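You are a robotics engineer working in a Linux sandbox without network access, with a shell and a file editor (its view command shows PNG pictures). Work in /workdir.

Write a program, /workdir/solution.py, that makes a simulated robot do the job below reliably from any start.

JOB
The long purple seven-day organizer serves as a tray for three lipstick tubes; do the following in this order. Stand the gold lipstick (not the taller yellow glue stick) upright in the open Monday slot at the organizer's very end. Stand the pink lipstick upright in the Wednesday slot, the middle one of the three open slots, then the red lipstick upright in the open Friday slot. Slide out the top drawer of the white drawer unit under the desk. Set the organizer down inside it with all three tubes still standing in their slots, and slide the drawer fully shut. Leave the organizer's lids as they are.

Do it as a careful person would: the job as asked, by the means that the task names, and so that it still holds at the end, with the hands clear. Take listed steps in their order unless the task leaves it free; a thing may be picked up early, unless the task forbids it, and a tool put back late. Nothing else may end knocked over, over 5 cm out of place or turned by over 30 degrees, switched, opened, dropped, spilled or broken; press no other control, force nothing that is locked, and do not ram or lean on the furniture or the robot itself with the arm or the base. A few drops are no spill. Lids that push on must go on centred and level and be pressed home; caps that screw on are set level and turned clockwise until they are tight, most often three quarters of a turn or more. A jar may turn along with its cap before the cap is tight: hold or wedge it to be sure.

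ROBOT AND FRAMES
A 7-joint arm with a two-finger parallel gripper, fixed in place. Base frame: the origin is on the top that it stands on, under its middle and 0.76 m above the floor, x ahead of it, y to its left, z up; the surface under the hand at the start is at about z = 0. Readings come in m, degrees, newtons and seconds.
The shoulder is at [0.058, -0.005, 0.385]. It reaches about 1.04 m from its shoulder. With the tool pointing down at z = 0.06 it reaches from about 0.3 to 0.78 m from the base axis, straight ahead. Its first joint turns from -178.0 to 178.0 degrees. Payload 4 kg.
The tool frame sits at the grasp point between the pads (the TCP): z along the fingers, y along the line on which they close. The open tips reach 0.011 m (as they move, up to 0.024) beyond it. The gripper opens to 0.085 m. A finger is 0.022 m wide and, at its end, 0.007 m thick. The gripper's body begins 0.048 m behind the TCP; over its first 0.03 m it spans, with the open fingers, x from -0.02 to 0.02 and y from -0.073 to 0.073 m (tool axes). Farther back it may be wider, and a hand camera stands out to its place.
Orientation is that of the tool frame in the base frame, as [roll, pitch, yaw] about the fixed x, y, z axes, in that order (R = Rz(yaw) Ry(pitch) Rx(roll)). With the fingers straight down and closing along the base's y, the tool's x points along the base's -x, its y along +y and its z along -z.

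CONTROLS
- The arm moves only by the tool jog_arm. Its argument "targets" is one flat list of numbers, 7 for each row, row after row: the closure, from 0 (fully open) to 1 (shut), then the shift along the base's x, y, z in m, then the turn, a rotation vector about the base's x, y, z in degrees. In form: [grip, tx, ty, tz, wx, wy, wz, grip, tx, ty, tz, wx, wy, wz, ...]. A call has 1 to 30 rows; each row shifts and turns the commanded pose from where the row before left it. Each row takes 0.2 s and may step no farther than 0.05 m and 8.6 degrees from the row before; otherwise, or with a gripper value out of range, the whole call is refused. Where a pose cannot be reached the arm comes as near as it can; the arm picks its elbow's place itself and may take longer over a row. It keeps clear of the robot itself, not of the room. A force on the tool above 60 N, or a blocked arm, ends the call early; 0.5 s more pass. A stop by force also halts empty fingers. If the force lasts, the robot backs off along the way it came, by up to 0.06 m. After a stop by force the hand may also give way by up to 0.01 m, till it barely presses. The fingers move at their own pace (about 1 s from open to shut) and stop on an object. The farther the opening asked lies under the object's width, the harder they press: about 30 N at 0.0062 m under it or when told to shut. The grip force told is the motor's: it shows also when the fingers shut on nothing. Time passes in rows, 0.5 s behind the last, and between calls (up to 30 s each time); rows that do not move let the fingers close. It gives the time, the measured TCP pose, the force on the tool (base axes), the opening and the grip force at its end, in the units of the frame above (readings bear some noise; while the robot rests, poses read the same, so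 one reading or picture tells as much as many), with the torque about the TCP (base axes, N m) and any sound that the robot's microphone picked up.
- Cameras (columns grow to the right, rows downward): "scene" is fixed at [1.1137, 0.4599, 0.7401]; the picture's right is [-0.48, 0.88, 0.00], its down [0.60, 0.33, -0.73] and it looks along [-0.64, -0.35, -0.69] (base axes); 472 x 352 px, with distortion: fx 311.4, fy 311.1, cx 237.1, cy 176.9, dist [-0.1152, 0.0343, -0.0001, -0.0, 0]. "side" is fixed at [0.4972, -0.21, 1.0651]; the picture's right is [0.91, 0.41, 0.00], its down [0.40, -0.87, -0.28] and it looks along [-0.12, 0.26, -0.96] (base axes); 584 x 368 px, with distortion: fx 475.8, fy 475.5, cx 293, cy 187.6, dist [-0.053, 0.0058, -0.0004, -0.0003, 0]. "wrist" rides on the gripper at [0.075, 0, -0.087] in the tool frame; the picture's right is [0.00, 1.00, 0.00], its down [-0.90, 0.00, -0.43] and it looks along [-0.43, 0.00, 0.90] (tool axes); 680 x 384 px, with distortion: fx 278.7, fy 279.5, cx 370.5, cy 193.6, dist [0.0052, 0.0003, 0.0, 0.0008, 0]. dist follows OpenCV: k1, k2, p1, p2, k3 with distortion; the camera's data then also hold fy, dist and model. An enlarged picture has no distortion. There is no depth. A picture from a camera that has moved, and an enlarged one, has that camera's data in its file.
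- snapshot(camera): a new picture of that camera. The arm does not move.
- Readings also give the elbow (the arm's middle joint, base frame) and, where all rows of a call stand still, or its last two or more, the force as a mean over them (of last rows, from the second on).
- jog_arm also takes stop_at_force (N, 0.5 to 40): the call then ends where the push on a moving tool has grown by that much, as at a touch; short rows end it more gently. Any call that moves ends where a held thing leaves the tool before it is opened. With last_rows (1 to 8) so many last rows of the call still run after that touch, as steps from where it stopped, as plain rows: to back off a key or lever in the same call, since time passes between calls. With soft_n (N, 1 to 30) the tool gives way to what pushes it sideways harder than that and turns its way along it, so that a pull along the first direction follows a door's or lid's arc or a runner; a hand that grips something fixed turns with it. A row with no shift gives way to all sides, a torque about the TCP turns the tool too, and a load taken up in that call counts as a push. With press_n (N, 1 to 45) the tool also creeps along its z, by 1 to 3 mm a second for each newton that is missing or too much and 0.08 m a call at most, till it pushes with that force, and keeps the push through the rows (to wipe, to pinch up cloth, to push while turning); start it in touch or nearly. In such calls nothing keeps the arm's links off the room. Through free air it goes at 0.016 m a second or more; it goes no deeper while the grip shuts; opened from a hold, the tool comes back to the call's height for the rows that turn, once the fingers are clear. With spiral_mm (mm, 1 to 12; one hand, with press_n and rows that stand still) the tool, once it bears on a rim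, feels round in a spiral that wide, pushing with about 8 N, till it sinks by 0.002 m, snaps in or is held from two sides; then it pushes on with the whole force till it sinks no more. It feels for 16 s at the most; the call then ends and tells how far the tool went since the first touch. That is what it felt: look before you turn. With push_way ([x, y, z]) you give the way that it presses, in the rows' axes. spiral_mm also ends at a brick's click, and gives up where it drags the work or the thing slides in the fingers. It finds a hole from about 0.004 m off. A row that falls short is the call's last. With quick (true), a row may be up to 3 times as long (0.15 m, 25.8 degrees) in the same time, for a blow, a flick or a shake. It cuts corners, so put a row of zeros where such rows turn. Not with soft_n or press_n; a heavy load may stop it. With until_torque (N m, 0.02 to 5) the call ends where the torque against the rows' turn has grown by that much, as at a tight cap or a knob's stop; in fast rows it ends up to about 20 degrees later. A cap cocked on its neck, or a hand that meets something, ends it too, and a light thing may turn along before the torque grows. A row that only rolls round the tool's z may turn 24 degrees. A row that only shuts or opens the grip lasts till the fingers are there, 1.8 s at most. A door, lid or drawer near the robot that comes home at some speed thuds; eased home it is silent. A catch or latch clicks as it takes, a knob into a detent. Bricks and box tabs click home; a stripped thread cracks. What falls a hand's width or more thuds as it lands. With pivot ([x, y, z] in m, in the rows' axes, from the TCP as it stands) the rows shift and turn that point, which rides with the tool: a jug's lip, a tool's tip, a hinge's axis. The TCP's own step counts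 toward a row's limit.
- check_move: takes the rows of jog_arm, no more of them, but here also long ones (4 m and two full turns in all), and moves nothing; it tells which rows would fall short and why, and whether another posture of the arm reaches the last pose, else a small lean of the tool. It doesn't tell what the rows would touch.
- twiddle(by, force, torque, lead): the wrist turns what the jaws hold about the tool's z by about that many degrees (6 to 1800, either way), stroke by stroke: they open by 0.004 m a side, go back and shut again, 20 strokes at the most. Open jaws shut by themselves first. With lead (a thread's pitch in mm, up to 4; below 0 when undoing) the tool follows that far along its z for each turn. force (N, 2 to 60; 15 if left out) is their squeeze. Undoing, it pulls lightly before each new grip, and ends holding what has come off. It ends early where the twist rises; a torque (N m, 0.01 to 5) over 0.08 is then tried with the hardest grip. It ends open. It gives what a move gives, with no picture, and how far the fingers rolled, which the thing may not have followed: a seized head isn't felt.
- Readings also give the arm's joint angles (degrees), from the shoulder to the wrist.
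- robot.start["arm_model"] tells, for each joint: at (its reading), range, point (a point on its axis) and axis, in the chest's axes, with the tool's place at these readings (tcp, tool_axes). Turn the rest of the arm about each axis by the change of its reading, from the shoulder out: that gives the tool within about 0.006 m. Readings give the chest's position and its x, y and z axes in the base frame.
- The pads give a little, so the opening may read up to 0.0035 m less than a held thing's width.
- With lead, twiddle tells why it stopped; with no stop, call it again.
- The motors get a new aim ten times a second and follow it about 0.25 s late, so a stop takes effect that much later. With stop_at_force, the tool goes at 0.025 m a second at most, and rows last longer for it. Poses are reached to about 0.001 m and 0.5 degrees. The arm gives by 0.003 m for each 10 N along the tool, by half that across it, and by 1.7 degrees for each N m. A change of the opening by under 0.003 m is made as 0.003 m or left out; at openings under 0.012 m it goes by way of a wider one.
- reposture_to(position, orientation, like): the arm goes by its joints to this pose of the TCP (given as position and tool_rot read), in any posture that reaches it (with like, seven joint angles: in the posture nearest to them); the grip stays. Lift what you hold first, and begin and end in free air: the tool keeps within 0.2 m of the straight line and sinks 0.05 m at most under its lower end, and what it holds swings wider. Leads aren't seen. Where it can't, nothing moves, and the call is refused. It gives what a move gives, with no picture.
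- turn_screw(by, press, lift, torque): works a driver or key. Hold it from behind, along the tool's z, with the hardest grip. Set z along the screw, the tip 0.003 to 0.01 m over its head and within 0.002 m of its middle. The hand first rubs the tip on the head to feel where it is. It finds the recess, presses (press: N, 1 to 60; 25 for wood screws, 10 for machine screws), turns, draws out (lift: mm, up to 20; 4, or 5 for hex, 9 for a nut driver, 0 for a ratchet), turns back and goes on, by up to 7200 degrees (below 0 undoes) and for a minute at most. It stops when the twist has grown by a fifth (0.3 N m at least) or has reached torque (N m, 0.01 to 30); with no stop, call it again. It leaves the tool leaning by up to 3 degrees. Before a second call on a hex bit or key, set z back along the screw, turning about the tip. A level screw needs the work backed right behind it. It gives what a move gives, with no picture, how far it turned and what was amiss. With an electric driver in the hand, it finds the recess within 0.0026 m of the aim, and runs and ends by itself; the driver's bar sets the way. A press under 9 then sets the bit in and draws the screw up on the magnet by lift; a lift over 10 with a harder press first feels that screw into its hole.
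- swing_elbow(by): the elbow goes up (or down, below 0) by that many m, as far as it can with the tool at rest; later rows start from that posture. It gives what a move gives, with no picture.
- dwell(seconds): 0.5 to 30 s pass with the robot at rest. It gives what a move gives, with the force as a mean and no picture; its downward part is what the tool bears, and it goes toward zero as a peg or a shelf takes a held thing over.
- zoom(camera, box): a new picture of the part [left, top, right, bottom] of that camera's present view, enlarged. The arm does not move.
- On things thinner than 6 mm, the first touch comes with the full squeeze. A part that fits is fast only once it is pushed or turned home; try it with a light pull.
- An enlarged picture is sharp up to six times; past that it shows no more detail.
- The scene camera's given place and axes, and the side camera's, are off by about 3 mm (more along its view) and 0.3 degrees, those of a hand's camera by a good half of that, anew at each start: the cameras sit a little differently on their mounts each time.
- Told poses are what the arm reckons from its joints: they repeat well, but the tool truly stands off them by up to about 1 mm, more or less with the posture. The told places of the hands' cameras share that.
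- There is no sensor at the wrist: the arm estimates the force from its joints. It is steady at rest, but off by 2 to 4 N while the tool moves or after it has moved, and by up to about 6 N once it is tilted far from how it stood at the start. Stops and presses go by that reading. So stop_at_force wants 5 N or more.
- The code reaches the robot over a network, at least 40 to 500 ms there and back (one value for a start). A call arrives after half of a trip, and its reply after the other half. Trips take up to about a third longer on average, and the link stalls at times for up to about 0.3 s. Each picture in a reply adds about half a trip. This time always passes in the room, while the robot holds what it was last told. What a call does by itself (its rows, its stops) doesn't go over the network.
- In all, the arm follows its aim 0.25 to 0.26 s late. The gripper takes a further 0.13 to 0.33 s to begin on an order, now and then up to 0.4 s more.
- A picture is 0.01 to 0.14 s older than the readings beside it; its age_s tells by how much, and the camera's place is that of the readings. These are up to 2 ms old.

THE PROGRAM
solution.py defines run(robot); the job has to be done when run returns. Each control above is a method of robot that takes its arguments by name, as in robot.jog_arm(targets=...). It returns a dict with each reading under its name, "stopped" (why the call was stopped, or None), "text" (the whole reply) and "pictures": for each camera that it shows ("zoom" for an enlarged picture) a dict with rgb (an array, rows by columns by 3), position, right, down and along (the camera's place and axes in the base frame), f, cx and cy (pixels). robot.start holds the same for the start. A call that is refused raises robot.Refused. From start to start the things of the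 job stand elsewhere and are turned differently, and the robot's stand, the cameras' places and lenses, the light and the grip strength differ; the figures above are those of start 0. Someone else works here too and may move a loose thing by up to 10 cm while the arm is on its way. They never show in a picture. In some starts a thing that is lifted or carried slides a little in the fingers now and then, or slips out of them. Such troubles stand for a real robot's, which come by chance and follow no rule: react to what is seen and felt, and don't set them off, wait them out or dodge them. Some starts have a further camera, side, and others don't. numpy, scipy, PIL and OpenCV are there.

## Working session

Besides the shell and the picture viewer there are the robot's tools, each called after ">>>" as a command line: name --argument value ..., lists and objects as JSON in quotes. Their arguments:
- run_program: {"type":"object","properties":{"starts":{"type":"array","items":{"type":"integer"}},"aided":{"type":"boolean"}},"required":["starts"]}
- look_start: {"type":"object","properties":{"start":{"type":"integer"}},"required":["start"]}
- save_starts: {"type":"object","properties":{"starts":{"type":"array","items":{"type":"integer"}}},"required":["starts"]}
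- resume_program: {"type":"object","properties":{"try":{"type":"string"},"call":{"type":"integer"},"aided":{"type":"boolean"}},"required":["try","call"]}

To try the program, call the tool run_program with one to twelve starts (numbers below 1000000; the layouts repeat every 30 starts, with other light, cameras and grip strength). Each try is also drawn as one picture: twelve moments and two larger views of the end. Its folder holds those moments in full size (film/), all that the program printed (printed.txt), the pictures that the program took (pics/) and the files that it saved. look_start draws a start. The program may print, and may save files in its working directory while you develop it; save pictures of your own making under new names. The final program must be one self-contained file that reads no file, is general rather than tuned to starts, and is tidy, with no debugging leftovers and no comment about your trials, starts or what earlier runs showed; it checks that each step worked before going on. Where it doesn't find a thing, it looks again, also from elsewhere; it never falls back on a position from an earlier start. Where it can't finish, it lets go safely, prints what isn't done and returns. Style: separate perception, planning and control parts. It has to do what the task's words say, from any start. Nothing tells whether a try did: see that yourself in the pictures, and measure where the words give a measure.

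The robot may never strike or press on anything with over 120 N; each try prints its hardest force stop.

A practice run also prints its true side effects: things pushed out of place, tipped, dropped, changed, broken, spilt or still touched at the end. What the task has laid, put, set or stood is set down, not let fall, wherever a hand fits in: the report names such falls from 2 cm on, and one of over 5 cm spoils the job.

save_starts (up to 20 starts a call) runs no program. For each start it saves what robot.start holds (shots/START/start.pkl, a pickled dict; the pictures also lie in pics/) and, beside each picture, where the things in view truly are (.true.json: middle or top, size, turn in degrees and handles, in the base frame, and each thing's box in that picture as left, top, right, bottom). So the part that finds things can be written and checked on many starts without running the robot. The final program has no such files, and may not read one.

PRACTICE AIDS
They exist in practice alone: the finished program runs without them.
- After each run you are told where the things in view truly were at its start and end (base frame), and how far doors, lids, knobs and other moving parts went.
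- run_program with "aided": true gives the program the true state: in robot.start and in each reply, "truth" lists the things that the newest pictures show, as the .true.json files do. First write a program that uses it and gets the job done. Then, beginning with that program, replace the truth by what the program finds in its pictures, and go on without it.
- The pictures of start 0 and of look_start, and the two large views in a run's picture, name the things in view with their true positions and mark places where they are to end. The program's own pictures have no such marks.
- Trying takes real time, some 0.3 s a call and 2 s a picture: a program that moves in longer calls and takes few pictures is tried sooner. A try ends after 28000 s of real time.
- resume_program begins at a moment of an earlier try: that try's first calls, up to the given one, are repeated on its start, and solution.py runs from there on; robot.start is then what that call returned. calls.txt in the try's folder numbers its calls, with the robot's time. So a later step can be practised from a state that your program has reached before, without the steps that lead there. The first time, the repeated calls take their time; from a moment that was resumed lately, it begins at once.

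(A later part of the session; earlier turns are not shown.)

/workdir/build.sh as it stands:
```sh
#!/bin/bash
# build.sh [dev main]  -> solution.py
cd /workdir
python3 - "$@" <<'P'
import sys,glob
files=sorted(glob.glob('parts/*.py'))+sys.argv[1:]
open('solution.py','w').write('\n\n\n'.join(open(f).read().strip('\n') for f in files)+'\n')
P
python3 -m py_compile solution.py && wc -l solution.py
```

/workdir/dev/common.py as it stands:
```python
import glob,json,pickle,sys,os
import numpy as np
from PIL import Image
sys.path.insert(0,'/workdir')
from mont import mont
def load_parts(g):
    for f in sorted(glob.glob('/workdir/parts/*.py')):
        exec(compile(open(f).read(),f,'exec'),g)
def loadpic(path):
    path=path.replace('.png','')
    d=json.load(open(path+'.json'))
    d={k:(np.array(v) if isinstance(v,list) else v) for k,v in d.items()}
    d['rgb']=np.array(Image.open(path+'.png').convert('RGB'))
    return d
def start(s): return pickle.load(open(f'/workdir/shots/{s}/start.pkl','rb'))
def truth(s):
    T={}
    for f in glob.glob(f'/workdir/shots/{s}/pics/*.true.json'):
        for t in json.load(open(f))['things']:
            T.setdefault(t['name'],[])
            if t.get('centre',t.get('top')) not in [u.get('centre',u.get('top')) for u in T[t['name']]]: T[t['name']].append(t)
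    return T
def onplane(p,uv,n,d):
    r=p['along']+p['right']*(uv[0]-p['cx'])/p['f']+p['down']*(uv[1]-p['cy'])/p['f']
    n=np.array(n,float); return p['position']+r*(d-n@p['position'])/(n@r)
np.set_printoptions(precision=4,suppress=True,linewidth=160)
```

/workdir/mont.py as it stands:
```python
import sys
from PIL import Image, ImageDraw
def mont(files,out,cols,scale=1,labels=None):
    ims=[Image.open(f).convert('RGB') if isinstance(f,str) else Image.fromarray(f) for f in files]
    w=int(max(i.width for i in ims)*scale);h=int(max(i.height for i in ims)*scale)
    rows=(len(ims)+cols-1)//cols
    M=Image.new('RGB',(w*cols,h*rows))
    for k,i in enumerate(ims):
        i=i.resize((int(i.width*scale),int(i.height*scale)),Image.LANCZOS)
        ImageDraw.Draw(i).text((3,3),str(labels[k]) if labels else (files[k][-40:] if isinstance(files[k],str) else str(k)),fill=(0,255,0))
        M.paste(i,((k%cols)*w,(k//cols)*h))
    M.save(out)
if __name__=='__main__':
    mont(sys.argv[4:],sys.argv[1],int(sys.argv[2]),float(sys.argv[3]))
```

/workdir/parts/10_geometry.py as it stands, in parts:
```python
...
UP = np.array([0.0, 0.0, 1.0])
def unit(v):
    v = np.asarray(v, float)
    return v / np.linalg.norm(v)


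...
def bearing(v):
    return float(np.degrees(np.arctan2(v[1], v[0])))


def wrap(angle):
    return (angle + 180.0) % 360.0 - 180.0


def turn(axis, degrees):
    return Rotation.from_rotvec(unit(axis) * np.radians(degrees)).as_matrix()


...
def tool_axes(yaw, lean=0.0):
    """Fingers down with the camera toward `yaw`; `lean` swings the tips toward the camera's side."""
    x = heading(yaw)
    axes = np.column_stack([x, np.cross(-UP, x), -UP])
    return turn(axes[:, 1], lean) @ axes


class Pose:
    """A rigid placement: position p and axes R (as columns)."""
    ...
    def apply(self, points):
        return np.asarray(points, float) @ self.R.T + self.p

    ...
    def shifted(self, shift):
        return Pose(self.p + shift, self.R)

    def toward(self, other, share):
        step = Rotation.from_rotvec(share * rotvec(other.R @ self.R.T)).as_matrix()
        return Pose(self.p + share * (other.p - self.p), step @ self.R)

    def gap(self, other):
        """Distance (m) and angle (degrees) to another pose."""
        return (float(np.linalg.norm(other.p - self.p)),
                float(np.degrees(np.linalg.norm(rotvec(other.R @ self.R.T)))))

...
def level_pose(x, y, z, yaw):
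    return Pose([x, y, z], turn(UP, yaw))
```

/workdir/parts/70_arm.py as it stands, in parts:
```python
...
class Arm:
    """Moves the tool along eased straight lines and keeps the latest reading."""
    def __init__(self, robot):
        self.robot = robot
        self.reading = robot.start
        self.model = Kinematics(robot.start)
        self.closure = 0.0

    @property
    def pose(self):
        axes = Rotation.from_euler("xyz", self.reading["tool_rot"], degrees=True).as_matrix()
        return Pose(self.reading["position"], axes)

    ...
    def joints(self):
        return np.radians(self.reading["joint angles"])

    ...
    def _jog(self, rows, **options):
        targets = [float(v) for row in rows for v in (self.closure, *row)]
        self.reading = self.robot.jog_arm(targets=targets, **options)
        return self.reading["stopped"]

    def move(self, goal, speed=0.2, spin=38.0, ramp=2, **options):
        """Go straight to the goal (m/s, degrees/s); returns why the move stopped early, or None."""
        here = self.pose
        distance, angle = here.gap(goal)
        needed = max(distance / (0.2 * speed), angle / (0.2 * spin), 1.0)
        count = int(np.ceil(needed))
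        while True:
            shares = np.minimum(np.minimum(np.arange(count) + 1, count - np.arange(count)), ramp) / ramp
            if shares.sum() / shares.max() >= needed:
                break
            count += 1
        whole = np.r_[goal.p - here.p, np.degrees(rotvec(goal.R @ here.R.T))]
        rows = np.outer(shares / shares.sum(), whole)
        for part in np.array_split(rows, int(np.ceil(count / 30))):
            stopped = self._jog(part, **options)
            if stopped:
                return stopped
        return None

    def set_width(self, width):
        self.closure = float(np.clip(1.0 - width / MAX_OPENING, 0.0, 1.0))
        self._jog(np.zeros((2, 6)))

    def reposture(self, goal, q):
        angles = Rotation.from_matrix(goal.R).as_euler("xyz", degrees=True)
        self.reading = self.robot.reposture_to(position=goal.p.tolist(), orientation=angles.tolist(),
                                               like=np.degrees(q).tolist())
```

View /tmp/a.png

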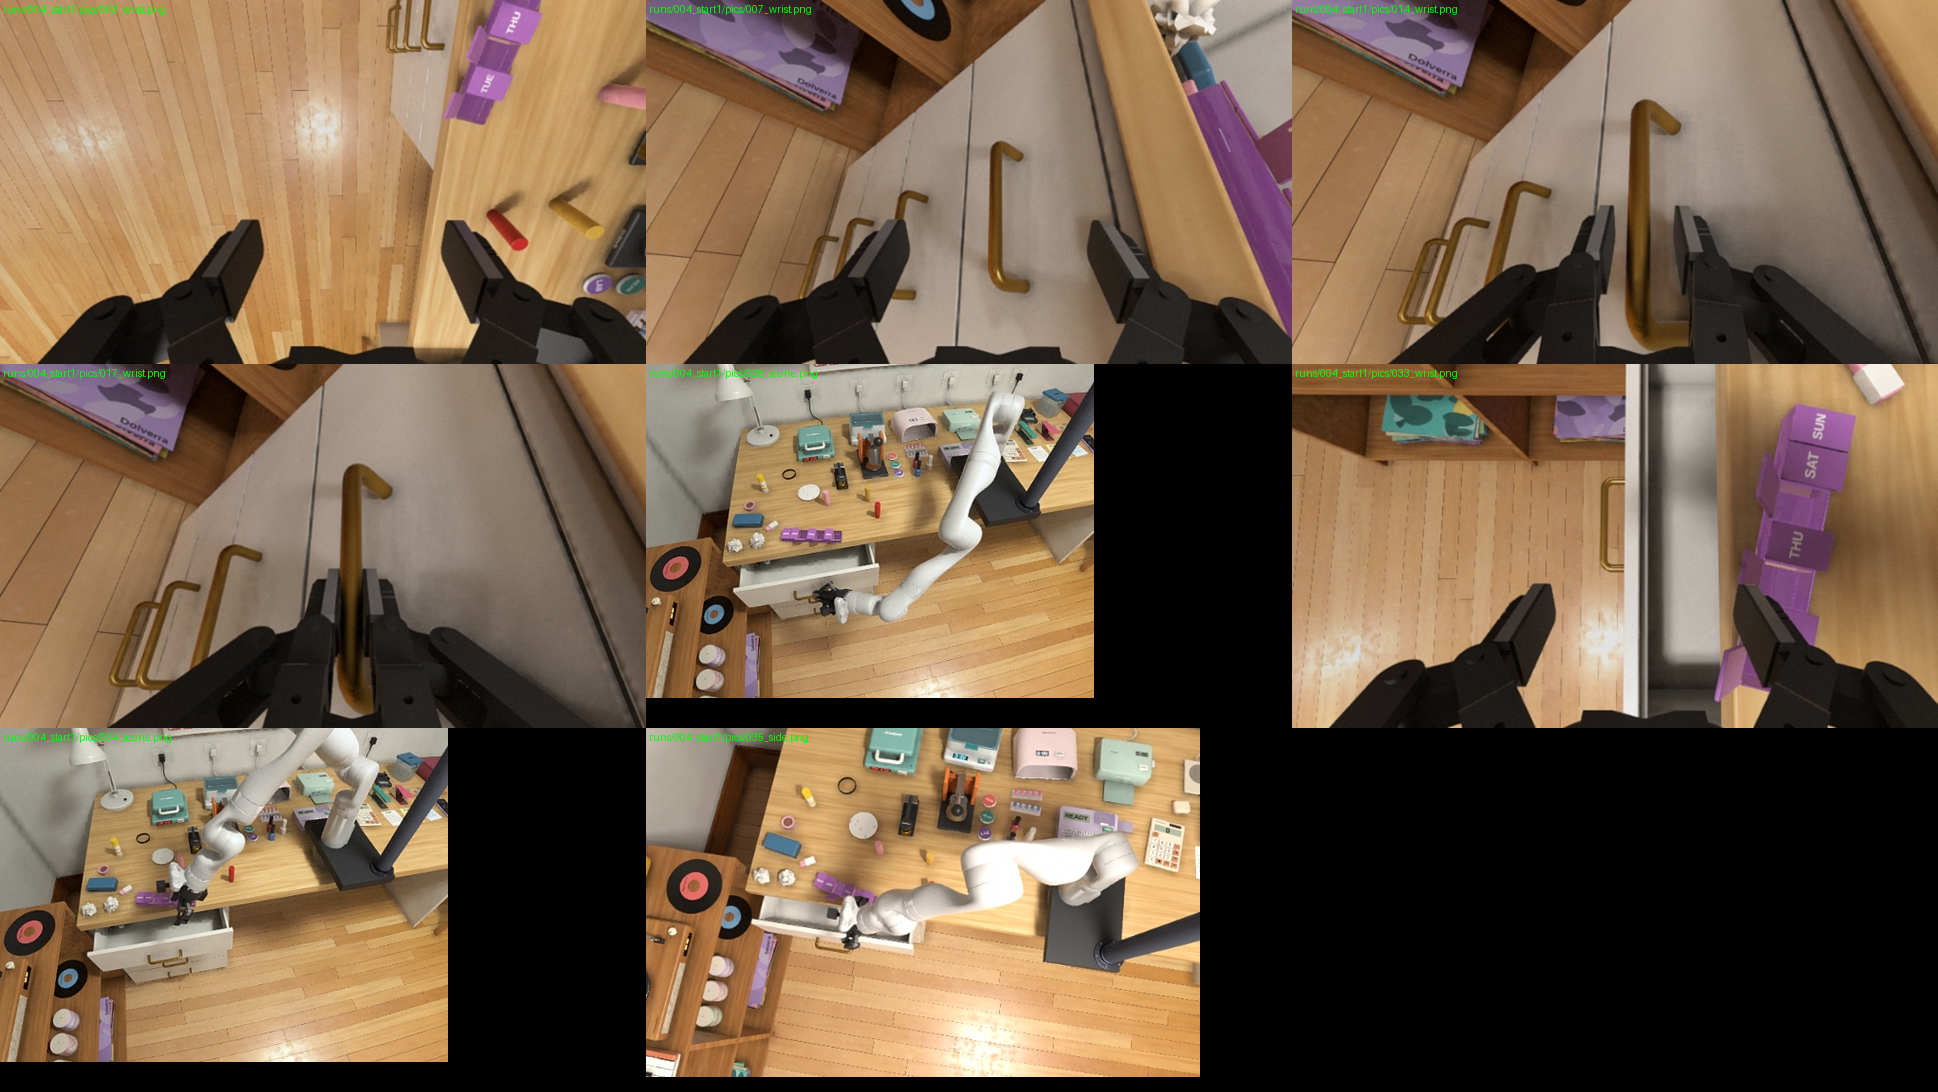

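```bash
cd /workdir; cat > dev/m3.py <<'E'
from common import *
load_parts(globals())
p=loadpic('/workdir/runs/004_start1/pics/033_wrist')
print(p['position'])
def q(uv,n,d): return onplane(p,(np.array(uv)-[1292,364])/0.95,n,d)
print('desk edge',q((1714,370),UP,0),q((1722,620),UP,0))
print('bar',q((1604,520),UP,-0.138),q((1615,480),UP,-0.138),q((1615,568),UP,-0.138))
for z in (-0.06,-0.07,-0.08):print('panel',z,q((1626,500),UP,z),q((1641,500),UP,z),q((1645,500),UP,z))
p=loadpic('/workdir/runs/004_start1/pics/014_wrist')
def q(uv,n,d): return onplane(p,(np.array(uv)-[1292,0])/0.95,n,d)
print('gaps',[q(u,[0,1,0],0.11) for u in [(1612,25),(1600,200),(1735,25),(1860,280),(1675,128)]])
p=loadpic('/workdir/runs/004_start1/pics/007_wrist')
def q(uv,n,d): return onplane(p,(np.array(uv)-[646,0])/0.95,n,d)
print('gaps',[q(u,[0,1,0],0.11) for u in [(974,65),(957,330),(1063,10),(1140,220),(1020,156),(1026,287)]])
E
cd dev; python3 m3.py; cd ..; cat > dev/log.py <<'E'
def log(a,tag=''):
    r=a.reading
    known=('time','position','tool_rot','ft_force','wrist_torque','gripper_width','finger_force','joint angles','elbow','chest','joints allow','mean force')
    print(tag,r['time'],r['position'],r['tool_rot'],'F',r['ft_force'],'w',r['gripper_width'],r['finger_force'],np.round(r['joint angles']).astype(int).tolist(),r['stopped'],[l for l in r['text'].split('\n') if not l.startswith(known)],[t['now'] for t in r.get('truth',[]) if 'drawer' in t['name']])
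E
cat > dev/e3.py <<'E'
def run(robot):
    import pickle
    robot.start.update({k:v for k,v in pickle.load(open('/workdir/shots/1/start.pkl','rb')).items() if k=='arm_model'})
    a=Arm(robot); a.closure=1.0
    out=np.array([0,1.,0]); along=np.array([1.,0,0])
    log(a,'0')
    for k in range(4):
        a._jog([[0,0.005,0,0,0,0]]); log(a,'p')
    a._jog(np.zeros((5,6))); log(a,'still')
    a._jog([[0,0.01,0,0,0,0]]*8); log(a,'p80')
    a._jog(np.zeros((5,6))); log(a,'still')
    a._jog([[0,-0.005,0,0,0,0]]); log(a,'-5')
    a._jog([[0,-0.005,0,0,0,0]]); log(a,'-5')
    a._jog([[0,0.01,0,0,0,0]]*3); log(a,'p30')
    a.set_width(0.03); log(a,'open')
    a._jog(np.zeros((5,6))); log(a,'still')
    a._jog([[-0.001,0,0,0,0,0]]); log(a,'x-1')
    a._jog([[-0.004,0.004,0.004,0,0,0]]*5); log(a,'back20')
E
./build.sh dev/log.py dev/e3.py; sed -n 10,16p runs/004_start1/calls.txt
```

```text
[0.7065 0.2001 0.2159]
desk edge [0.8774 0.1402 0.    ] [0.6655 0.1384 0.    ]
bar [ 0.7722  0.2552 -0.138 ] [ 0.8276  0.2407 -0.138 ] [ 0.7075  0.2398 -0.138 ]
panel -0.06 [ 0.7792  0.2199 -0.06  ] [ 0.7791  0.204  -0.06  ] [ 0.7791  0.1998 -0.06  ]
panel -0.07 [ 0.7818  0.2206 -0.07  ] [ 0.7818  0.2041 -0.07  ] [ 0.7818  0.1998 -0.07  ]
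panel -0.08 [ 0.7844  0.2214 -0.08  ] [ 0.7844  0.2043 -0.08  ] [ 0.7844  0.1997 -0.08  ]
gaps [array([ 1.0135,  0.11  , -0.2139]), array([ 0.7949,  0.11  , -0.2106]), array([ 0.8802,  0.11  , -0.0869]), array([ 0.7255,  0.11  , -0.0683]), array([ 0.8254,  0.11  , -0.1374])]
gaps [array([ 1.0183,  0.11  , -0.2131]), array([ 0.675 ,  0.11  , -0.2166]), array([ 0.986 ,  0.11  , -0.0689]), array([ 0.74  ,  0.11  , -0.0454]), array([ 0.8267,  0.11  , -0.1365]), array([ 0.7065,  0.11  , -0.1366])]
268 solution.py
10 23.8 s jog_arm
11 24.2 s snapshot
12 26.5 s jog_arm
13 26.9 s snapshot
14 28.7 s jog_arm
15 30.4 s jog_arm
16 32.1 s jog_arm
```

>>> resume_program --try "runs/004_start1" --call 13 --aided true

```text
start 1: the program ran to its end; ended at 49 s after 14 calls; force stops 0; side effects: none; picture: runs/005_start1/film.png
truly, at the start (base frame, m): lipstick middle [0.49, -0.05, 0.033], turned 0.0 degrees; pill organizer Monday cell top [0.632, 0.11, 0.004], turned -13.0 degrees; lipstick middle [0.65, -0.06, 0.033], turned 0.0 degrees; pill organizer Wednesday cell top [0.693, 0.096, 0.004], turned -13.0 degrees; lipstick middle [0.47, 0.04, 0.033], turned 0.0 degrees; pill organizer Friday cell top [0.753, 0.082, 0.004], turned -13.0 degrees; desk top drawer middle [0.765, -0.13, -0.171], slid to 0.0 (shut 0.0, open 0.447); pill organizer middle [0.723, 0.089, 0.01], turned -13.0 degrees; badge press lever middle [0.43, -0.207, 0.117], turned to -0.0 degrees (shut 0.0, open 21.0); seal embosser lever middle [0.58, -0.168, 0.046], turned to -0.0 degrees (shut 0.0, open 7.0); badge press middle [0.43, -0.25, 0.07], turned 180.0 degrees; lipstick cap middle [0.49, -0.05, 0.052], turned 0.0 degrees; seal embosser middle [0.58, -0.19, 0.02],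 turned 180.0 degrees; lipstick cap middle [0.65, -0.06, 0.052], turned 0.0 degrees; heat press start button middle [0.625, -0.338, 0.017], slid to -0.0 (shut 0.0, open 0.002); silver ring middle [0.47, -0.365, 0.004], turned -180.0 degrees
truly, at the end (base frame, m): lipstick middle [0.49, -0.05, 0.033], turned 0.0 degrees; pill organizer Monday cell top [0.632, 0.11, 0.004], turned -13.0 degrees; lipstick middle [0.65, -0.06, 0.033], turned 0.0 degrees; pill organizer Wednesday cell top [0.693, 0.096, 0.004], turned -13.0 degrees; lipstick middle [0.47, 0.04, 0.033], turned 0.0 degrees; pill organizer Friday cell top [0.753, 0.082, 0.004], turned -13.0 degrees; desk top drawer middle [0.765, -0.028, -0.171], slid to 0.1027 (shut 0.0, open 0.447); pill organizer middle [0.723, 0.089, 0.01], turned -13.0 degrees; pill organizer wednesday lid middle [0.7, 0.129, 0.039], turned to 125.0 degrees (shut 0.0, open 125.0); pill organizer monday lid middle [0.64, 0.143, 0.039], turned to 125.0 degrees (shut 0.0, open 125.0); pill organizer friday lid middle [0.761, 0.115, 0.039], turned to 125.0 degrees (shut 0.0, open 125.0); pill organizer tuesday lid middle [0.662, 0.1, 0.022], turned to -0.0 degrees (shut 0.0, open 125.0); pill organizer thursday lid middle [0.722, 0.086, 0.022], turned to -0.0 degrees (shut 0.0, open 125.0); pill organizer saturday lid middle [0.783, 0.072, 0.022], turned to -0.0 degrees (shut 0.0, open 125.0); pill organizer sunday lid middle [0.813, 0.065, 0.022], turned to -0.0 degrees (shut 0.0, open 125.0); crumpled paper middle [0.919, 0.076, 0.023], turned 40.0 degrees
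truly, parts that move: desk top drawer slides from 0 (shut) to 447 (open) mm: 0 at the start, 0 to 102.7 on the way, 102.7 at the end; badge press lever turns from 0 (shut) to 21 (open) degrees: -0 at the start, -0 to -0 on the way, -0 at the end; seal embosser lever turns from 0 (shut) to 7 (open) degrees: -0 at the start, -0 to -0 on the way, -0 at the end; heat press start button slides from 0 (shut) to 2 (open) mm: -0 at the start, -0 to -0 on the way, -0 at the end; pill organizer monday lid turns from 0 (shut) to 125 (open) degrees: 125 at the start, 125 to 125 on the way, 125 at the end; pill organizer wednesday lid turns from 0 (shut) to 125 (open) degrees: 125 at the start, 125 to 125 on the way, 125 at the end; pill organizer tuesday lid turns from 0 (shut) to 125 (open) degrees: -0 at the start, -0 to -0 on the way, -0 at the end; pill organizer friday lid turns from 0 (shut) to 125 (open) degrees: 125 at the start, 125 to 125 on the way, 125 at the end
0 26.9 [0.7378, 0.1448, -0.1361] [119.4, -31.8, 43.6] F [-1.2, 3.8, 2.0] w 0.0108 33.7 [58, 114, 53, 58, 37, 25, -87] None ['taken'] [-0.0]
p 28.1 [0.7378, 0.1448, -0.1361] [119.4, -31.8, 43.6] F [-3.5, -0.7, 2.1] w 0.0108 34.2 [58, 114, 53, 58, 37, 25, -87] None [] [0.0]
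p 29.3 [0.7378, 0.1449, -0.1361] [119.3, -31.5, 43.4] F [-3.6, -4.7, 2.1] w 0.0108 33.5 [58, 113, 52, 57, 37, 26, -87] None [] [0.0]
p 30.3 [0.7378, 0.145, -0.136] [119.2, -31.3, 43.2] F [-3.9, -8.9, 2.1] w 0.0108 34.2 [57, 113, 52, 57, 37, 26, -86] None [] [0.0]
p 31.4 [0.7379, 0.1458, -0.1361] [119.0, -31.2, 43.1] F [-4.0, -12.1, 2.3] w 0.0108 33.6 [57, 113, 52, 56, 37, 27, -86] None [] [0.0008]
still 33.2 [0.7379, 0.1459, -0.1361] [119.0, -31.1, 43.1] F [-3.7, -12.1, 2.0] w 0.0108 34.2 [57, 113, 52, 56, 37, 27, -85] None [] [0.0009]
p80 35.7 [0.7378, 0.2274, -0.1358] [119.1, -30.6, 42.4] F [-4.4, -12.6, 2.8] w 0.0108 34.6 [55, 112, 45, 38, 34, 44, -74] None [] [0.0821]
still 37.7 [0.7378, 0.2274, -0.1358] [119.2, -30.8, 42.5] F [-4.7, -13.4, 2.6] w 0.0108 33.2 [55, 112, 45, 39, 34, 43, -74] None [] [0.0821]
-5 38.7 [0.7378, 0.2274, -0.1358] [119.3, -30.9, 42.6] F [-3.1, -8.4, 0.3] w 0.0108 33.6 [55, 112, 45, 39, 34, 43, -75] None [] [0.0821]
-5 39.8 [0.7378, 0.2273, -0.1358] [119.3, -31.1, 42.9] F [-2.2, -4.3, 0.0] w 0.0108 33.7 [55, 112, 46, 40, 34, 42, -75] None [] [0.0822]
p30 41.3 [0.7379, 0.2478, -0.1359] [119.0, -30.8, 42.8] F [-5.9, -14.8, 2.6] w 0.0108 33.7 [54, 113, 44, 33, 33, 48, -72] None [] [0.1027]
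open 43.6 [0.738, 0.2477, -0.1359] [119.1, -30.7, 42.7] F [-3.0, -1.5, -0.4] w 0.0304 0.0 [54, 113, 44, 33, 33, 47, -72] None [] [0.1027]
still 45.4 [0.738, 0.2477, -0.1359] [119.1, -30.7, 42.7] F [-3.0, -1.5, -0.3] w 0.0304 0.0 [54, 113, 44, 33, 33, 47, -72] None [] [0.1027]
x-1 46.8 [0.7367, 0.2638, -0.1344] [119.2, -31.7, 43.6] F [-1.8, 0.2, 0.4] w 0.0304 0.6 [54, 113, 44, 32, 33, 48, -72] None [] [0.1027]
back20 48.6 [0.7168, 0.2836, -0.1151] [119.3, -31.7, 43.6] F [-1.9, -0.7, -0.4] w 0.0304 0.0 [59, 110, 43, 38, 33, 47, -73] None [] [0.1027]
```

```bash
cd /workdir; python3 - <<'E'
s=open('parts/70_arm.py').read()
s=s.replace('''        self.closure = 0.0

''','''        self.closure = 0.0
        self.aim = self.pose

''',1)
s=s.replace('ramp=2, **options):','ramp=2, loaded=False, **options):')
s=s.replace('''        here = self.pose
        distance, angle = here.gap(goal)
        needed''','''        here = self.aim
        distance, angle = here.gap(goal)
        needed''')
s=s.replace('''            if stopped:
                return stopped
        return None
''','''            if stopped:
                break
        self.aim = goal if loaded and not stopped else self.pose
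        return stopped

    def travel(self, goal, **options):
        """Like move, but rolls the hand the way round that keeps the last joint off its ends."""
        here, j7 = self.aim, np.degrees(self.joints[6])
        roll = j7 + wrap(here.yaw - bearing(here.p) - j7)
        change = wrap(goal.yaw - bearing(goal.p)) - roll + wrap(bearing(goal.p) - bearing(here.p))
        if abs(change) > 150:
            tilted = Pose(goal.p, turn(UP, -change) @ goal.R)
            halfway = here.toward(tilted, 0.5)
            stopped = self.move(Pose(halfway.p, turn(UP, change / 2) @ halfway.R), **options)
            if stopped:
                return stopped
        return self.move(goal, **options)
''')
s+="        self.aim = self.pose\n"
open('parts/70_arm.py','w').write(s)
E
cat > dev/e4.py <<'E'
def run(robot):
    import pickle
    a=Arm(robot); shots=[]; T={}; L={}
    def upd(r):
        for t in r.get('truth',[]):
            if t['name']!='lipstick': T[t['name']]=t
        ls=[t for t in r.get('truth',[]) if t['name']=='lipstick']
        return ls
    def snap(tag,cam='wrist',box=None):
        r=robot.snapshot(camera=cam) if box is None else robot.zoom(camera=cam,box=box)
        shots.append(dict(tag=tag,pic=list(r['pictures'].values())[0],truth=r['truth'],p=a.pose.p,R=a.pose.R,width=a.width))
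        pickle.dump(shots,open('shots.pkl','wb'))
        ls=upd(r)
        o=T['pill organizer']
        print(' ',tag,[(t['centre'],t['tilt']) for t in ls],o['centre'],o['yaw'],o['tilt'],[round(t['now']) for n,t in T.items() if n.endswith('day lid')])
        return ls
    upd(robot.start)
    d=T['desk top drawer']; out=unit(d['axis']); h=np.array(d['handles'][0])-0.004*out
    along=np.cross(out,UP); oy=bearing(out)
    D=lambda x,y,z: h*[1,1,0]+x*along+(y-0.14)*out+z*UP
    def org():
        o=T['pill organizer']; return level_pose(*o['centre'][:2],o['centre'][2]-0.01,o['yaw'])
    a.move(Pose([*a.pose.p[:2],0.33],a.pose.R))
    a.travel(Pose(D(-0.17,0.07,0.3),tool_axes(oy,0))); log(a,'over')
    snap('over'); snap('over','scene')
    for name,xy,cell in (('gold',(-0.275,-0.05),-3),('pink',(-0.115,-0.06),-1),('red',(-0.295,0.04),1)):
        p=D(*xy,0)
        a.closure=1-0.055/0.085
        a.travel(Pose(p+0.16*UP,tool_axes(oy))); ls=snap(name+' high')
        for k in range(3):
            p=np.array(min(ls,key=lambda t:np.linalg.norm(t['centre']-p))['centre'])*[1,1,0]
            a.move(Pose(p+0.11*UP,tool_axes(oy))); ls=snap(name+' hover')
            if np.linalg.norm(np.array(min(ls,key=lambda t:np.linalg.norm(t['centre']-p))['centre'])*[1,1,0]-p)<0.002: break
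        a.move(Pose(p+0.055*UP,tool_axes(oy)),speed=0.08); log(a,'down'); snap(name+' around')
        a.set_width(0); log(a,'grip')
        a.move(Pose(p+0.15*UP,tool_axes(oy)),speed=0.1); log(a,'lift'); snap(name+' held')
        O=org(); yaw=min((O.yaw+90,O.yaw-90),key=lambda y:abs(wrap(y-oy+30)))
        c=O.apply([0.031*cell,0,0])
        a.travel(Pose(c+0.15*UP,tool_axes(yaw))); snap(name+' above')
        O=org(); c=O.apply([0.031*cell,0,0])
        a.move(Pose(c+0.09*UP,tool_axes(yaw)),speed=0.08); snap(name+' near')
        a.move(Pose(c+0.052*UP,tool_axes(yaw)),speed=0.015,stop_at_force=6); log(a,'set'); snap(name+' in')
        a.set_width(0.038); log(a,'free')
        a.move(Pose(c+0.15*UP,tool_axes(yaw)),speed=0.08); snap(name+' placed')
    def axes(pitch,skew):
        z=-np.cos(np.radians(pitch))*out-np.sin(np.radians(pitch))*UP
        y=np.cross(z,along)
        return turn(y,skew)@np.column_stack([along,y,z])
    R=axes(44,54); back=unit(np.cross(along,R[:,1])); back*=np.sign(back@out)
    a.closure=0
    a.travel(Pose(D(-0.03,0.26,0.15),tool_axes(oy))); snap('front1')
    a.move(Pose(D(-0.05,0.26,0.0),tool_axes(oy-60))); snap('front2')
    def handle(d0,d1):
        g=Pose(h+d0*out-0.025*along-0.008*R[:,2],R)
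        a.closure=1-0.03/0.085
        a.move(Pose(D(-0.1,0.27+d0*0.6,0.03),R)); log(a,'pre0')
        a.move(g.shifted(0.06*back-0.02*along)); log(a,'pre'); snap('prehandle')
        a.move(g,speed=0.03,stop_at_force=8); log(a,'at')
        a.set_width(0); log(a,'shut')
        s=np.sign(d1-d0)
        a.move(g.shifted((d1-d0+s*0.02)*out),speed=0.05,ramp=4,loaded=True); log(a,'slid')
        if d1==0: a.move(a.aim.shifted(-0.015*out),speed=0.03,loaded=True); log(a,'home')
        a.move(a.pose,speed=0.05); log(a,'relax')
        dd=d0+(a.pose.p-g.p)@out
        a.set_width(0.03)
        a.move(a.pose.shifted(0.03*back-0.03*along),speed=0.05); log(a,'back')
        a.move(a.pose.shifted(0.15*UP-0.03*along)); log(a,'up')
        return dd
    def rim(d0,d1):
        g=Pose(D(-0.13,0.098+d0,-0.066),tool_axes(oy-90,20))
        a.closure=1-0.045/0.085
        a.move(g.shifted(0.12*UP+0.03*out)); log(a,'rim0'); snap('rimhigh')
        a.move(g.shifted(0.04*UP),speed=0.08); snap('rim')
        a.move(g,speed=0.03,stop_at_force=8); log(a,'rim at')
        a.set_width(0); log(a,'rim shut'); snap('rimshut')
        s=np.sign(d1-d0)
        a.move(g.shifted((d1-d0+s*0.02)*out),speed=0.07,ramp=4,loaded=True); log(a,'slid')
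        a.move(a.pose,speed=0.05); log(a,'relax')
        dd=d0+(a.pose.p-g.p)@out
        a.set_width(0.045)
        a.move(a.pose.shifted(0.05*UP),speed=0.08)
        a.move(a.pose.shifted(0.12*UP+0.02*out))
        return dd
    dd=handle(0,0.13); print('d',dd)
    dd=rim(dd,0.38); print('d',dd)
    a.closure=0
    a.move(Pose(D(-0.1,0.3,0.16),tool_axes(oy-90,15))); snap('inside'); snap('inside','scene')
    O=org(); yaw=min((O.yaw,O.yaw+180),key=lambda y:abs(wrap(y-oy+45)))
    a.closure=1-0.066/0.085
    a.travel(Pose(O.p+0.2*UP,tool_axes(yaw))); snap('org high')
    O=org(); c=O.apply([0,-0.002,0])
    a.move(Pose(c+0.11*UP,tool_axes(yaw))); snap('org hover')
    a.move(Pose(c+0.024*UP,tool_axes(yaw)),speed=0.03,stop_at_force=8); log(a,'org at'); snap('org around')
    a.set_width(0); log(a,'org grip'); snap('org grip'); 
    a.move(a.aim.shifted(0.03*UP),speed=0.04,ramp=3); log(a,'org lift'); snap('org lift')
    def zoomat(cam,p,half,tag):
        c=robot.start['pictures'][cam]; v=p-c['position']; u=c['cx']+c['f']*(v@c['right'])/(v@c['along']); w=c['cy']+c['f']*(v@c['down'])/(v@c['along'])
        snap(tag,cam,[int(u-half),int(w-half*0.7),int(u+half),int(w+half*0.7)])
    zoomat('scene',a.pose.p,45,'org liftz')
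    a.move(Pose(D(-0.1,0.29,0.054),a.aim.R),speed=0.08,ramp=4); snap('org carry')
    a.move(Pose(D(-0.1,0.29,-0.14),a.aim.R),speed=0.08,ramp=4); log(a,'org low'); snap('org low')
    a.move(a.aim.shifted(-0.07*UP),speed=0.015,stop_at_force=6); log(a,'org set'); snap('org set')
    a.set_width(0.066); log(a,'org free')
    a.move(a.pose.shifted(0.1*UP),speed=0.05); snap('org placed')
    a.move(a.pose.shifted(0.12*UP)); snap('org placed high')
    a.travel(Pose(a.pose.p,tool_axes(oy-90,20)))
    dd=rim(dd,0.13); print('d',dd)
    dd=handle(dd,0); print('d',dd)
    snap('end'); snap('end','scene')
E
./build.sh dev/log.py dev/e4.py
```

```text
375 solution.py
```

>>> run_program --starts '[1]' --aided true

```text
start 1: the program crashed; ended at 137 s after 81 calls; force stops 0; side effects: desk pedestal drawer1 is still touched; picture: runs/006_start1/film.png
truly, at the start (base frame, m): lipstick middle [0.49, -0.05, 0.033], turned 0.0 degrees; pill organizer Monday cell top [0.632, 0.11, 0.004], turned -13.0 degrees; lipstick middle [0.65, -0.06, 0.033], turned 0.0 degrees; pill organizer Wednesday cell top [0.693, 0.096, 0.004], turned -13.0 degrees; lipstick middle [0.47, 0.04, 0.033], turned 0.0 degrees; pill organizer Friday cell top [0.753, 0.082, 0.004], turned -13.0 degrees; desk top drawer middle [0.765, -0.13, -0.171], slid to 0.0 (shut 0.0, open 0.447); pill organizer middle [0.723, 0.089, 0.01], turned -13.0 degrees; badge press lever middle [0.43, -0.207, 0.117], turned to -0.0 degrees (shut 0.0, open 21.0); seal embosser lever middle [0.58, -0.168, 0.046], turned to -0.0 degrees (shut 0.0, open 7.0); badge press middle [0.43, -0.25, 0.07], turned 180.0 degrees; lipstick cap middle [0.49, -0.05, 0.052], turned 0.0 degrees; seal embosser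 middle [0.58, -0.19, 0.02], turned 180.0 degrees; lipstick cap middle [0.65, -0.06, 0.052], turned 0.0 degrees; heat press start button middle [0.625, -0.338, 0.017], slid to -0.0 (shut 0.0, open 0.002); silver ring middle [0.47, -0.365, 0.004], turned -180.0 degrees
truly, at the end (base frame, m): lipstick middle [0.633, 0.11, 0.037], turned -13.0 degrees; pill organizer Monday cell top [0.632, 0.11, 0.004], turned -13.0 degrees; lipstick middle [0.693, 0.096, 0.037], turned -13.0 degrees; pill organizer Wednesday cell top [0.693, 0.096, 0.004], turned -13.0 degrees; lipstick middle [0.754, 0.082, 0.037], turned -13.0 degrees; pill organizer Friday cell top [0.753, 0.082, 0.004], turned -13.0 degrees; desk top drawer middle [0.765, 0.258, -0.171], slid to 0.3886 (shut 0.0, open 0.447); pill organizer middle [0.723, 0.089, 0.01], turned -13.0 degrees; desk pedestal drawer1 top [0.765, 0.196, -0.206], turned 180.0 degrees; sticky note pad middle [0.609, 0.24, -0.201], turned -176.0 degrees; sticky note pad middle [0.698, 0.238, -0.201], turned 178.0 degrees; glue stick cap middle [0.545, 0.213, -0.13], turned 178.0 degrees; glue stick middle [0.545, 0.213, -0.169], turned 178.0 degrees; sticky note pad middle [0.789, 0.238, -0.201], turned 179.0 degrees; marker middle [0.647, 0.177, -0.2], turned 180.0 degrees; pill organizer monday lid middle [0.64, 0.143, 0.039], turned to 125.0 degrees (shut 0.0, open 125.0)
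truly, parts that move: desk top drawer slides from 0 (shut) to 447 (open) mm: 0 at the start, 0 to 388.6 on the way, 388.6 at the end; badge press lever turns from 0 (shut) to 21 (open) degrees: -0 at the start, -0 to -0 on the way, -0 at the end; seal embosser lever turns from 0 (shut) to 7 (open) degrees: -0 at the start, -0 to -0 on the way, -0 at the end; heat press start button slides from 0 (shut) to 2 (open) mm: -0 at the start, -0 to -0 on the way, -0 at the end; pill organizer tuesday lid turns from 0 (shut) to 125 (open) degrees: -0 at the start, -0 to -0 on the way, -0 at the end; pill organizer monday lid turns from 0 (shut) to 125 (open) degrees: 125 at the start, 125 to 125 on the way, 125 at the end; pill organizer wednesday lid turns from 0 (shut) to 125 (open) degrees: 125 at the start, 125 to 125 on the way, 125 at the end; pill organizer thursday lid turns from 0 (shut) to 125 (open) degrees: -0 at the start, -0 to -0 on the way, -0 at the end
 5.1] w 0.0108 34.0 [56, 115, 50, 29, 25, 49, -70] None [] [0.1316]
relax 114.5 [0.7341, 0.277, -0.1357] [119.6, -32.8, 43.6] F [-4.5, -1.4, 0.8] w 0.0108 33.4 [56, 115, 50, 30, 25, 48, -70] None [] [0.1317]
back 118.4 [0.7042, 0.3001, -0.1161] [119.7, -32.8, 43.6] F [-1.4, 0.5, 0.7] w 0.0304 0.1 [62, 112, 49, 38, 24, 47, -71] None [] [0.1317]
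up 120.3 [0.6747, 0.2999, 0.0337] [119.8, -32.7, 43.6] F [-1.2, 0.5, -1.0] w 0.0304 0.2 [73, 92, 48, 69, 28, 35, -70] None [] [0.1317]
d 0.13361746139179148
rim0 123.1 [0.6346, 0.2617, 0.0544] [179.8, -20.3, -0.2] F [-0.5, 0.9, 0.4] w 0.0456 0.0 [33, 59, 6, 87, 17, 18, -46] None [] [0.1317]
  rimhigh [([0.633, 0.11, 0.037], 0), ([0.693, 0.096, 0.037], 0), ([0.754, 0.082, 0.037], 0)] [0.723, 0.089, 0.01] -13.0 0 [125, 125, 0, 0, 125, 0, 0]
  rim [([0.633, 0.11, 0.037], 0), ([0.693, 0.096, 0.037], 0), ([0.754, 0.082, 0.037], 0)] [0.723, 0.089, 0.01] -13.0 0 [125, 125, 0, 0, 125, 0, 0]
rim at 129.2 [0.6345, 0.2317, -0.0663] [-179.9, -20.1, 0.2] F [-0.9, 1.6, 1.3] w 0.0456 0.0 [31, 72, 9, 85, 17, 5, -46] None [] [0.1317]
rim shut 131.1 [0.6343, 0.229, -0.0663] [179.9, -20.0, 0.1] F [0.4, -1.1, 0.7] w 0.0252 33.7 [31, 72, 9, 86, 17, 5, -46] None [] [0.1317]
  rimshut [([0.633, 0.11, 0.037], 0), ([0.693, 0.096, 0.037], 0), ([0.754, 0.082, 0.037], 0)] [0.723, 0.089, 0.01] -13.0 0 [125, 125, 0, 0, 125, 0, 0]
Traceback (most recent call last):
  File "solution.py", line 351, in run
    dd=rim(dd,0.38); print('d',dd)
  File "solution.py", line 343, in rim
    a.move(g.shifted((d1-d0+s*0.02)*out),speed=0.07,ramp=4,loaded=True); log(a,'slid')
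                                                                         ~~~^^^^^^^^^^
  File "solution.py", line 264, in log
    print(tag,r['time'],r['position'],r['tool_rot'],'F',r['ft_force'],'w',r['gripper_width'],r['finger_force'],np.round(r['joint angles']).astype(int).tolist(),r['stopped'],[l for l in r['text'].split('\n') if not l.startswith(known)],[t['now'] for t in r.get('truth',[]) if 'drawer' in t['name']])
                                                                                                                                                                                                                                            ~^^^^^^^
KeyError: 'now'
```

```bash
cd /workdir; sed -i "s/if 'drawer' in t\['name'\]/if 'top drawer' in t['name']/" dev/log.py; cut -c1-190 runs/006_start1/printed.txt | sed -n '1,14p;36,48p'; cat > dev/show.py <<'E'
from common import *
def shots(run): return pickle.load(open(glob.glob(f'/workdir/runs/{run}*/shots.pkl')[0],'rb'))
if __name__=='__main__':
    S=shots(sys.argv[1]); cols=int(sys.argv[2]); sc=float(sys.argv[3]); keys=sys.argv[4:]
    S=[(i,s) for i,s in enumerate(S) if not keys or str(i) in keys or any(k in s['tag'] for k in keys if not k.isdigit())]
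    mont([s['pic']['rgb'] for i,s in S],'/tmp/a.png',cols,sc,[f"{i} {s['tag']}" for i,s in S])
E
cd dev; python3 show.py 006 3 0.85 over gold front rimhigh; cd ..; sed -i 's/dd=rim(dd,0.38)/dd=rim(dd,0.22)/; s/D(-0.1,0.29,/D(-0.1,0.225,/g; s/D(-0.1,0.3,0.16)/D(-0.1,0.25,0.16)/' dev/e4.py; ls runs/006_start1/film
```

```text
over 10.3 [0.5958, 0.0711, 0.3006] [-179.9, 0.2, 90.1] F [-0.8, 0.3, 1.3] w 0.0852 0.0 [-10, 40, -32, 74, 22, 72, 67] None [] [0.0]
  over [([0.49, -0.05, 0.033], 0), ([0.65, -0.06, 0.033], 0), ([0.47, 0.04, 0.033], 0)] [0.723, 0.089, 0.01] -13.0 0 [125, 125, 0, 0, 125]
  over [([0.49, -0.05, 0.033], 0), ([0.65, -0.06, 0.033], 0), ([0.47, 0.04, 0.033], 0)] [0.723, 0.089, 0.01] -13.0 0 [125, 125, 0, 0, 125]
  gold high [([0.49, -0.05, 0.033], 0), ([0.65, -0.06, 0.033], 0), ([0.47, 0.04, 0.033], 0)] [0.723, 0.089, 0.01] -13.0 0 [125, 125, 0, 0, 125]
  gold hover [([0.49, -0.05, 0.033], 0), ([0.65, -0.06, 0.033], 0), ([0.47, 0.04, 0.033], 0)] [0.723, 0.089, 0.01] -13.0 0 [125, 125, 0, 0, 125]
down 18.9 [0.4902, -0.0494, 0.0552] [-180.0, -0.1, 90.0] F [-0.5, 0.9, 2.4] w 0.0552 0.1 [-19, 52, -18, 109, 35, 25, 65] None [] [0.0]
  gold around [([0.49, -0.05, 0.033], 0), ([0.65, -0.06, 0.033], 0), ([0.47, 0.04, 0.033], 0)] [0.723, 0.089, 0.01] -13.0 0 [125, 125, 0, 0, 125]
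grip 22.3 [0.4899, -0.0494, 0.0557] [179.8, -0.1, 90.0] F [0.2, 0.8, 4.6] w 0.0216 33.7 [-19, 52, -18, 109, 36, 25, 65] None [] [0.0]
lift 24.5 [0.4896, -0.0502, 0.1504] [179.9, -0.1, 90.0] F [-0.7, 0.2, -0.2] w 0.0216 33.8 [-25, 41, -27, 108, 29, 38, 71] None [] [0.0]
  gold held [([0.49, -0.051, 0.127], 0), ([0.65, -0.06, 0.033], 0), ([0.47, 0.04, 0.033], 0)] [0.723, 0.089, 0.01] -13.0 0 [125, 125, 0, 0, 125]
  gold above [([0.633, 0.11, 0.127], 0), ([0.65, -0.06, 0.033], 0), ([0.47, 0.04, 0.033], 0)] [0.723, 0.089, 0.01] -13.0 0 [125, 125, 0, 0, 125, 0]
  gold near [([0.632, 0.11, 0.068], 0), ([0.65, -0.06, 0.033], 0), ([0.47, 0.04, 0.033], 0)] [0.723, 0.089, 0.01] -13.0 0 [125, 125, 0, 0, 125, 0]
set 33.9 [0.6335, 0.1097, 0.0597] [180.0, -0.1, 76.9] F [-1.1, 1.0, 3.0] w 0.0216 34.0 [0, 62, -20, 75, 25, 47, 49] stopped in row 13: the force on the tool changed by as much as was asked; 
  gold in [([0.634, 0.11, 0.037], 0), ([0.65, -0.06, 0.033], 0), ([0.47, 0.04, 0.033], 0)] [0.723, 0.089, 0.01] -13.0 0 [125, 125, 0, 0, 125, 0]
  red held [([0.633, 0.11, 0.037], 0), ([0.693, 0.096, 0.037], 0), ([0.47, 0.04, 0.128], 0)] [0.723, 0.089, 0.01] -13.0 0 [125, 125, 0, 0, 125, 0]
  red above [([0.633, 0.11, 0.037], 0), ([0.693, 0.096, 0.037], 0), ([0.753, 0.083, 0.127], 0)] [0.723, 0.089, 0.01] -13.0 0 [125, 125, 0, 0, 125, 0, 0]
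  red near [([0.633, 0.11, 0.037], 0), ([0.693, 0.096, 0.037], 0), ([0.753, 0.082, 0.068], 0)] [0.723, 0.089, 0.01] -13.0 0 [125, 125, 0, 0, 125, 0, 0]
set 87.0 [0.7543, 0.082, 0.0592] [179.7, 0.2, 76.8] F [-0.5, 1.1, 2.8] w 0.0216 33.7 [2, 77, -19, 36, 21, 68, 63] stopped in row 14: the force on the tool changed by as much as was asked; th
  red in [([0.633, 0.11, 0.037], 0), ([0.693, 0.096, 0.037], 0), ([0.754, 0.082, 0.037], 0)] [0.723, 0.089, 0.01] -13.0 0 [125, 125, 0, 0, 125, 0, 0]
free 89.2 [0.7532, 0.0823, 0.0593] [179.7, 0.2, 76.8] F [-0.1, 0.6, 1.6] w 0.0384 0.1 [2, 77, -19, 37, 21, 68, 63] None [] [0.0]
  red placed [([0.633, 0.11, 0.037], 0), ([0.693, 0.096, 0.037], 0), ([0.754, 0.082, 0.037], 0)] [0.723, 0.089, 0.01] -13.0 0 [125, 125, 0, 0, 125, 0, 0]
  front1 [([0.633, 0.11, 0.037], 0), ([0.693, 0.096, 0.037], 0), ([0.754, 0.082, 0.037], 0)] [0.723, 0.089, 0.01] -13.0 0 [125, 125, 0, 0, 125, 0, 0]
  front2 [([0.633, 0.11, 0.037], 0), ([0.693, 0.096, 0.037], 0), ([0.754, 0.082, 0.037], 0)] [0.723, 0.089, 0.01] -13.0 0 [125, 125, 0, 0, 125, 0, 0]
pre0 100.9 [0.6651, 0.2698, 0.0301] [119.7, -34.4, 44.7] F [-2.7, 1.0, 0.4] w 0.03 0.1 [76, 93, 52, 78, 30, 26, -77] None [] [0.0]
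pre 102.8 [0.713, 0.186, -0.0932] [119.6, -34.3, 44.6] F [-1.8, 1.9, 0.6] w 0.03 0.1 [67, 111, 56, 67, 28, 21, -84] None [] [0.0]
  prehandle [([0.633, 0.11, 0.037], 0), ([0.693, 0.096, 0.037], 0), ([0.754, 0.082, 0.037], 0)] [0.723, 0.089, 0.01] -13.0 0 [125, 125, 0, 0, 125, 0, 0]
at 106.9 [0.7339, 0.1441, -0.1351] [119.3, -34.0, 44.9] F [-3.2, 2.2, 1.2] w 0.03 0.1 [62, 117, 59, 61, 28, 20, -86] None [] [0.0]
00_0s.png
01_11s.png
02_16s.png
03_34s.png
04_46s.png
05_56s.png
06_68s.png
07_80s.png
08_94s.png
09_113s.png
10_129s.png
11_137s.png
```

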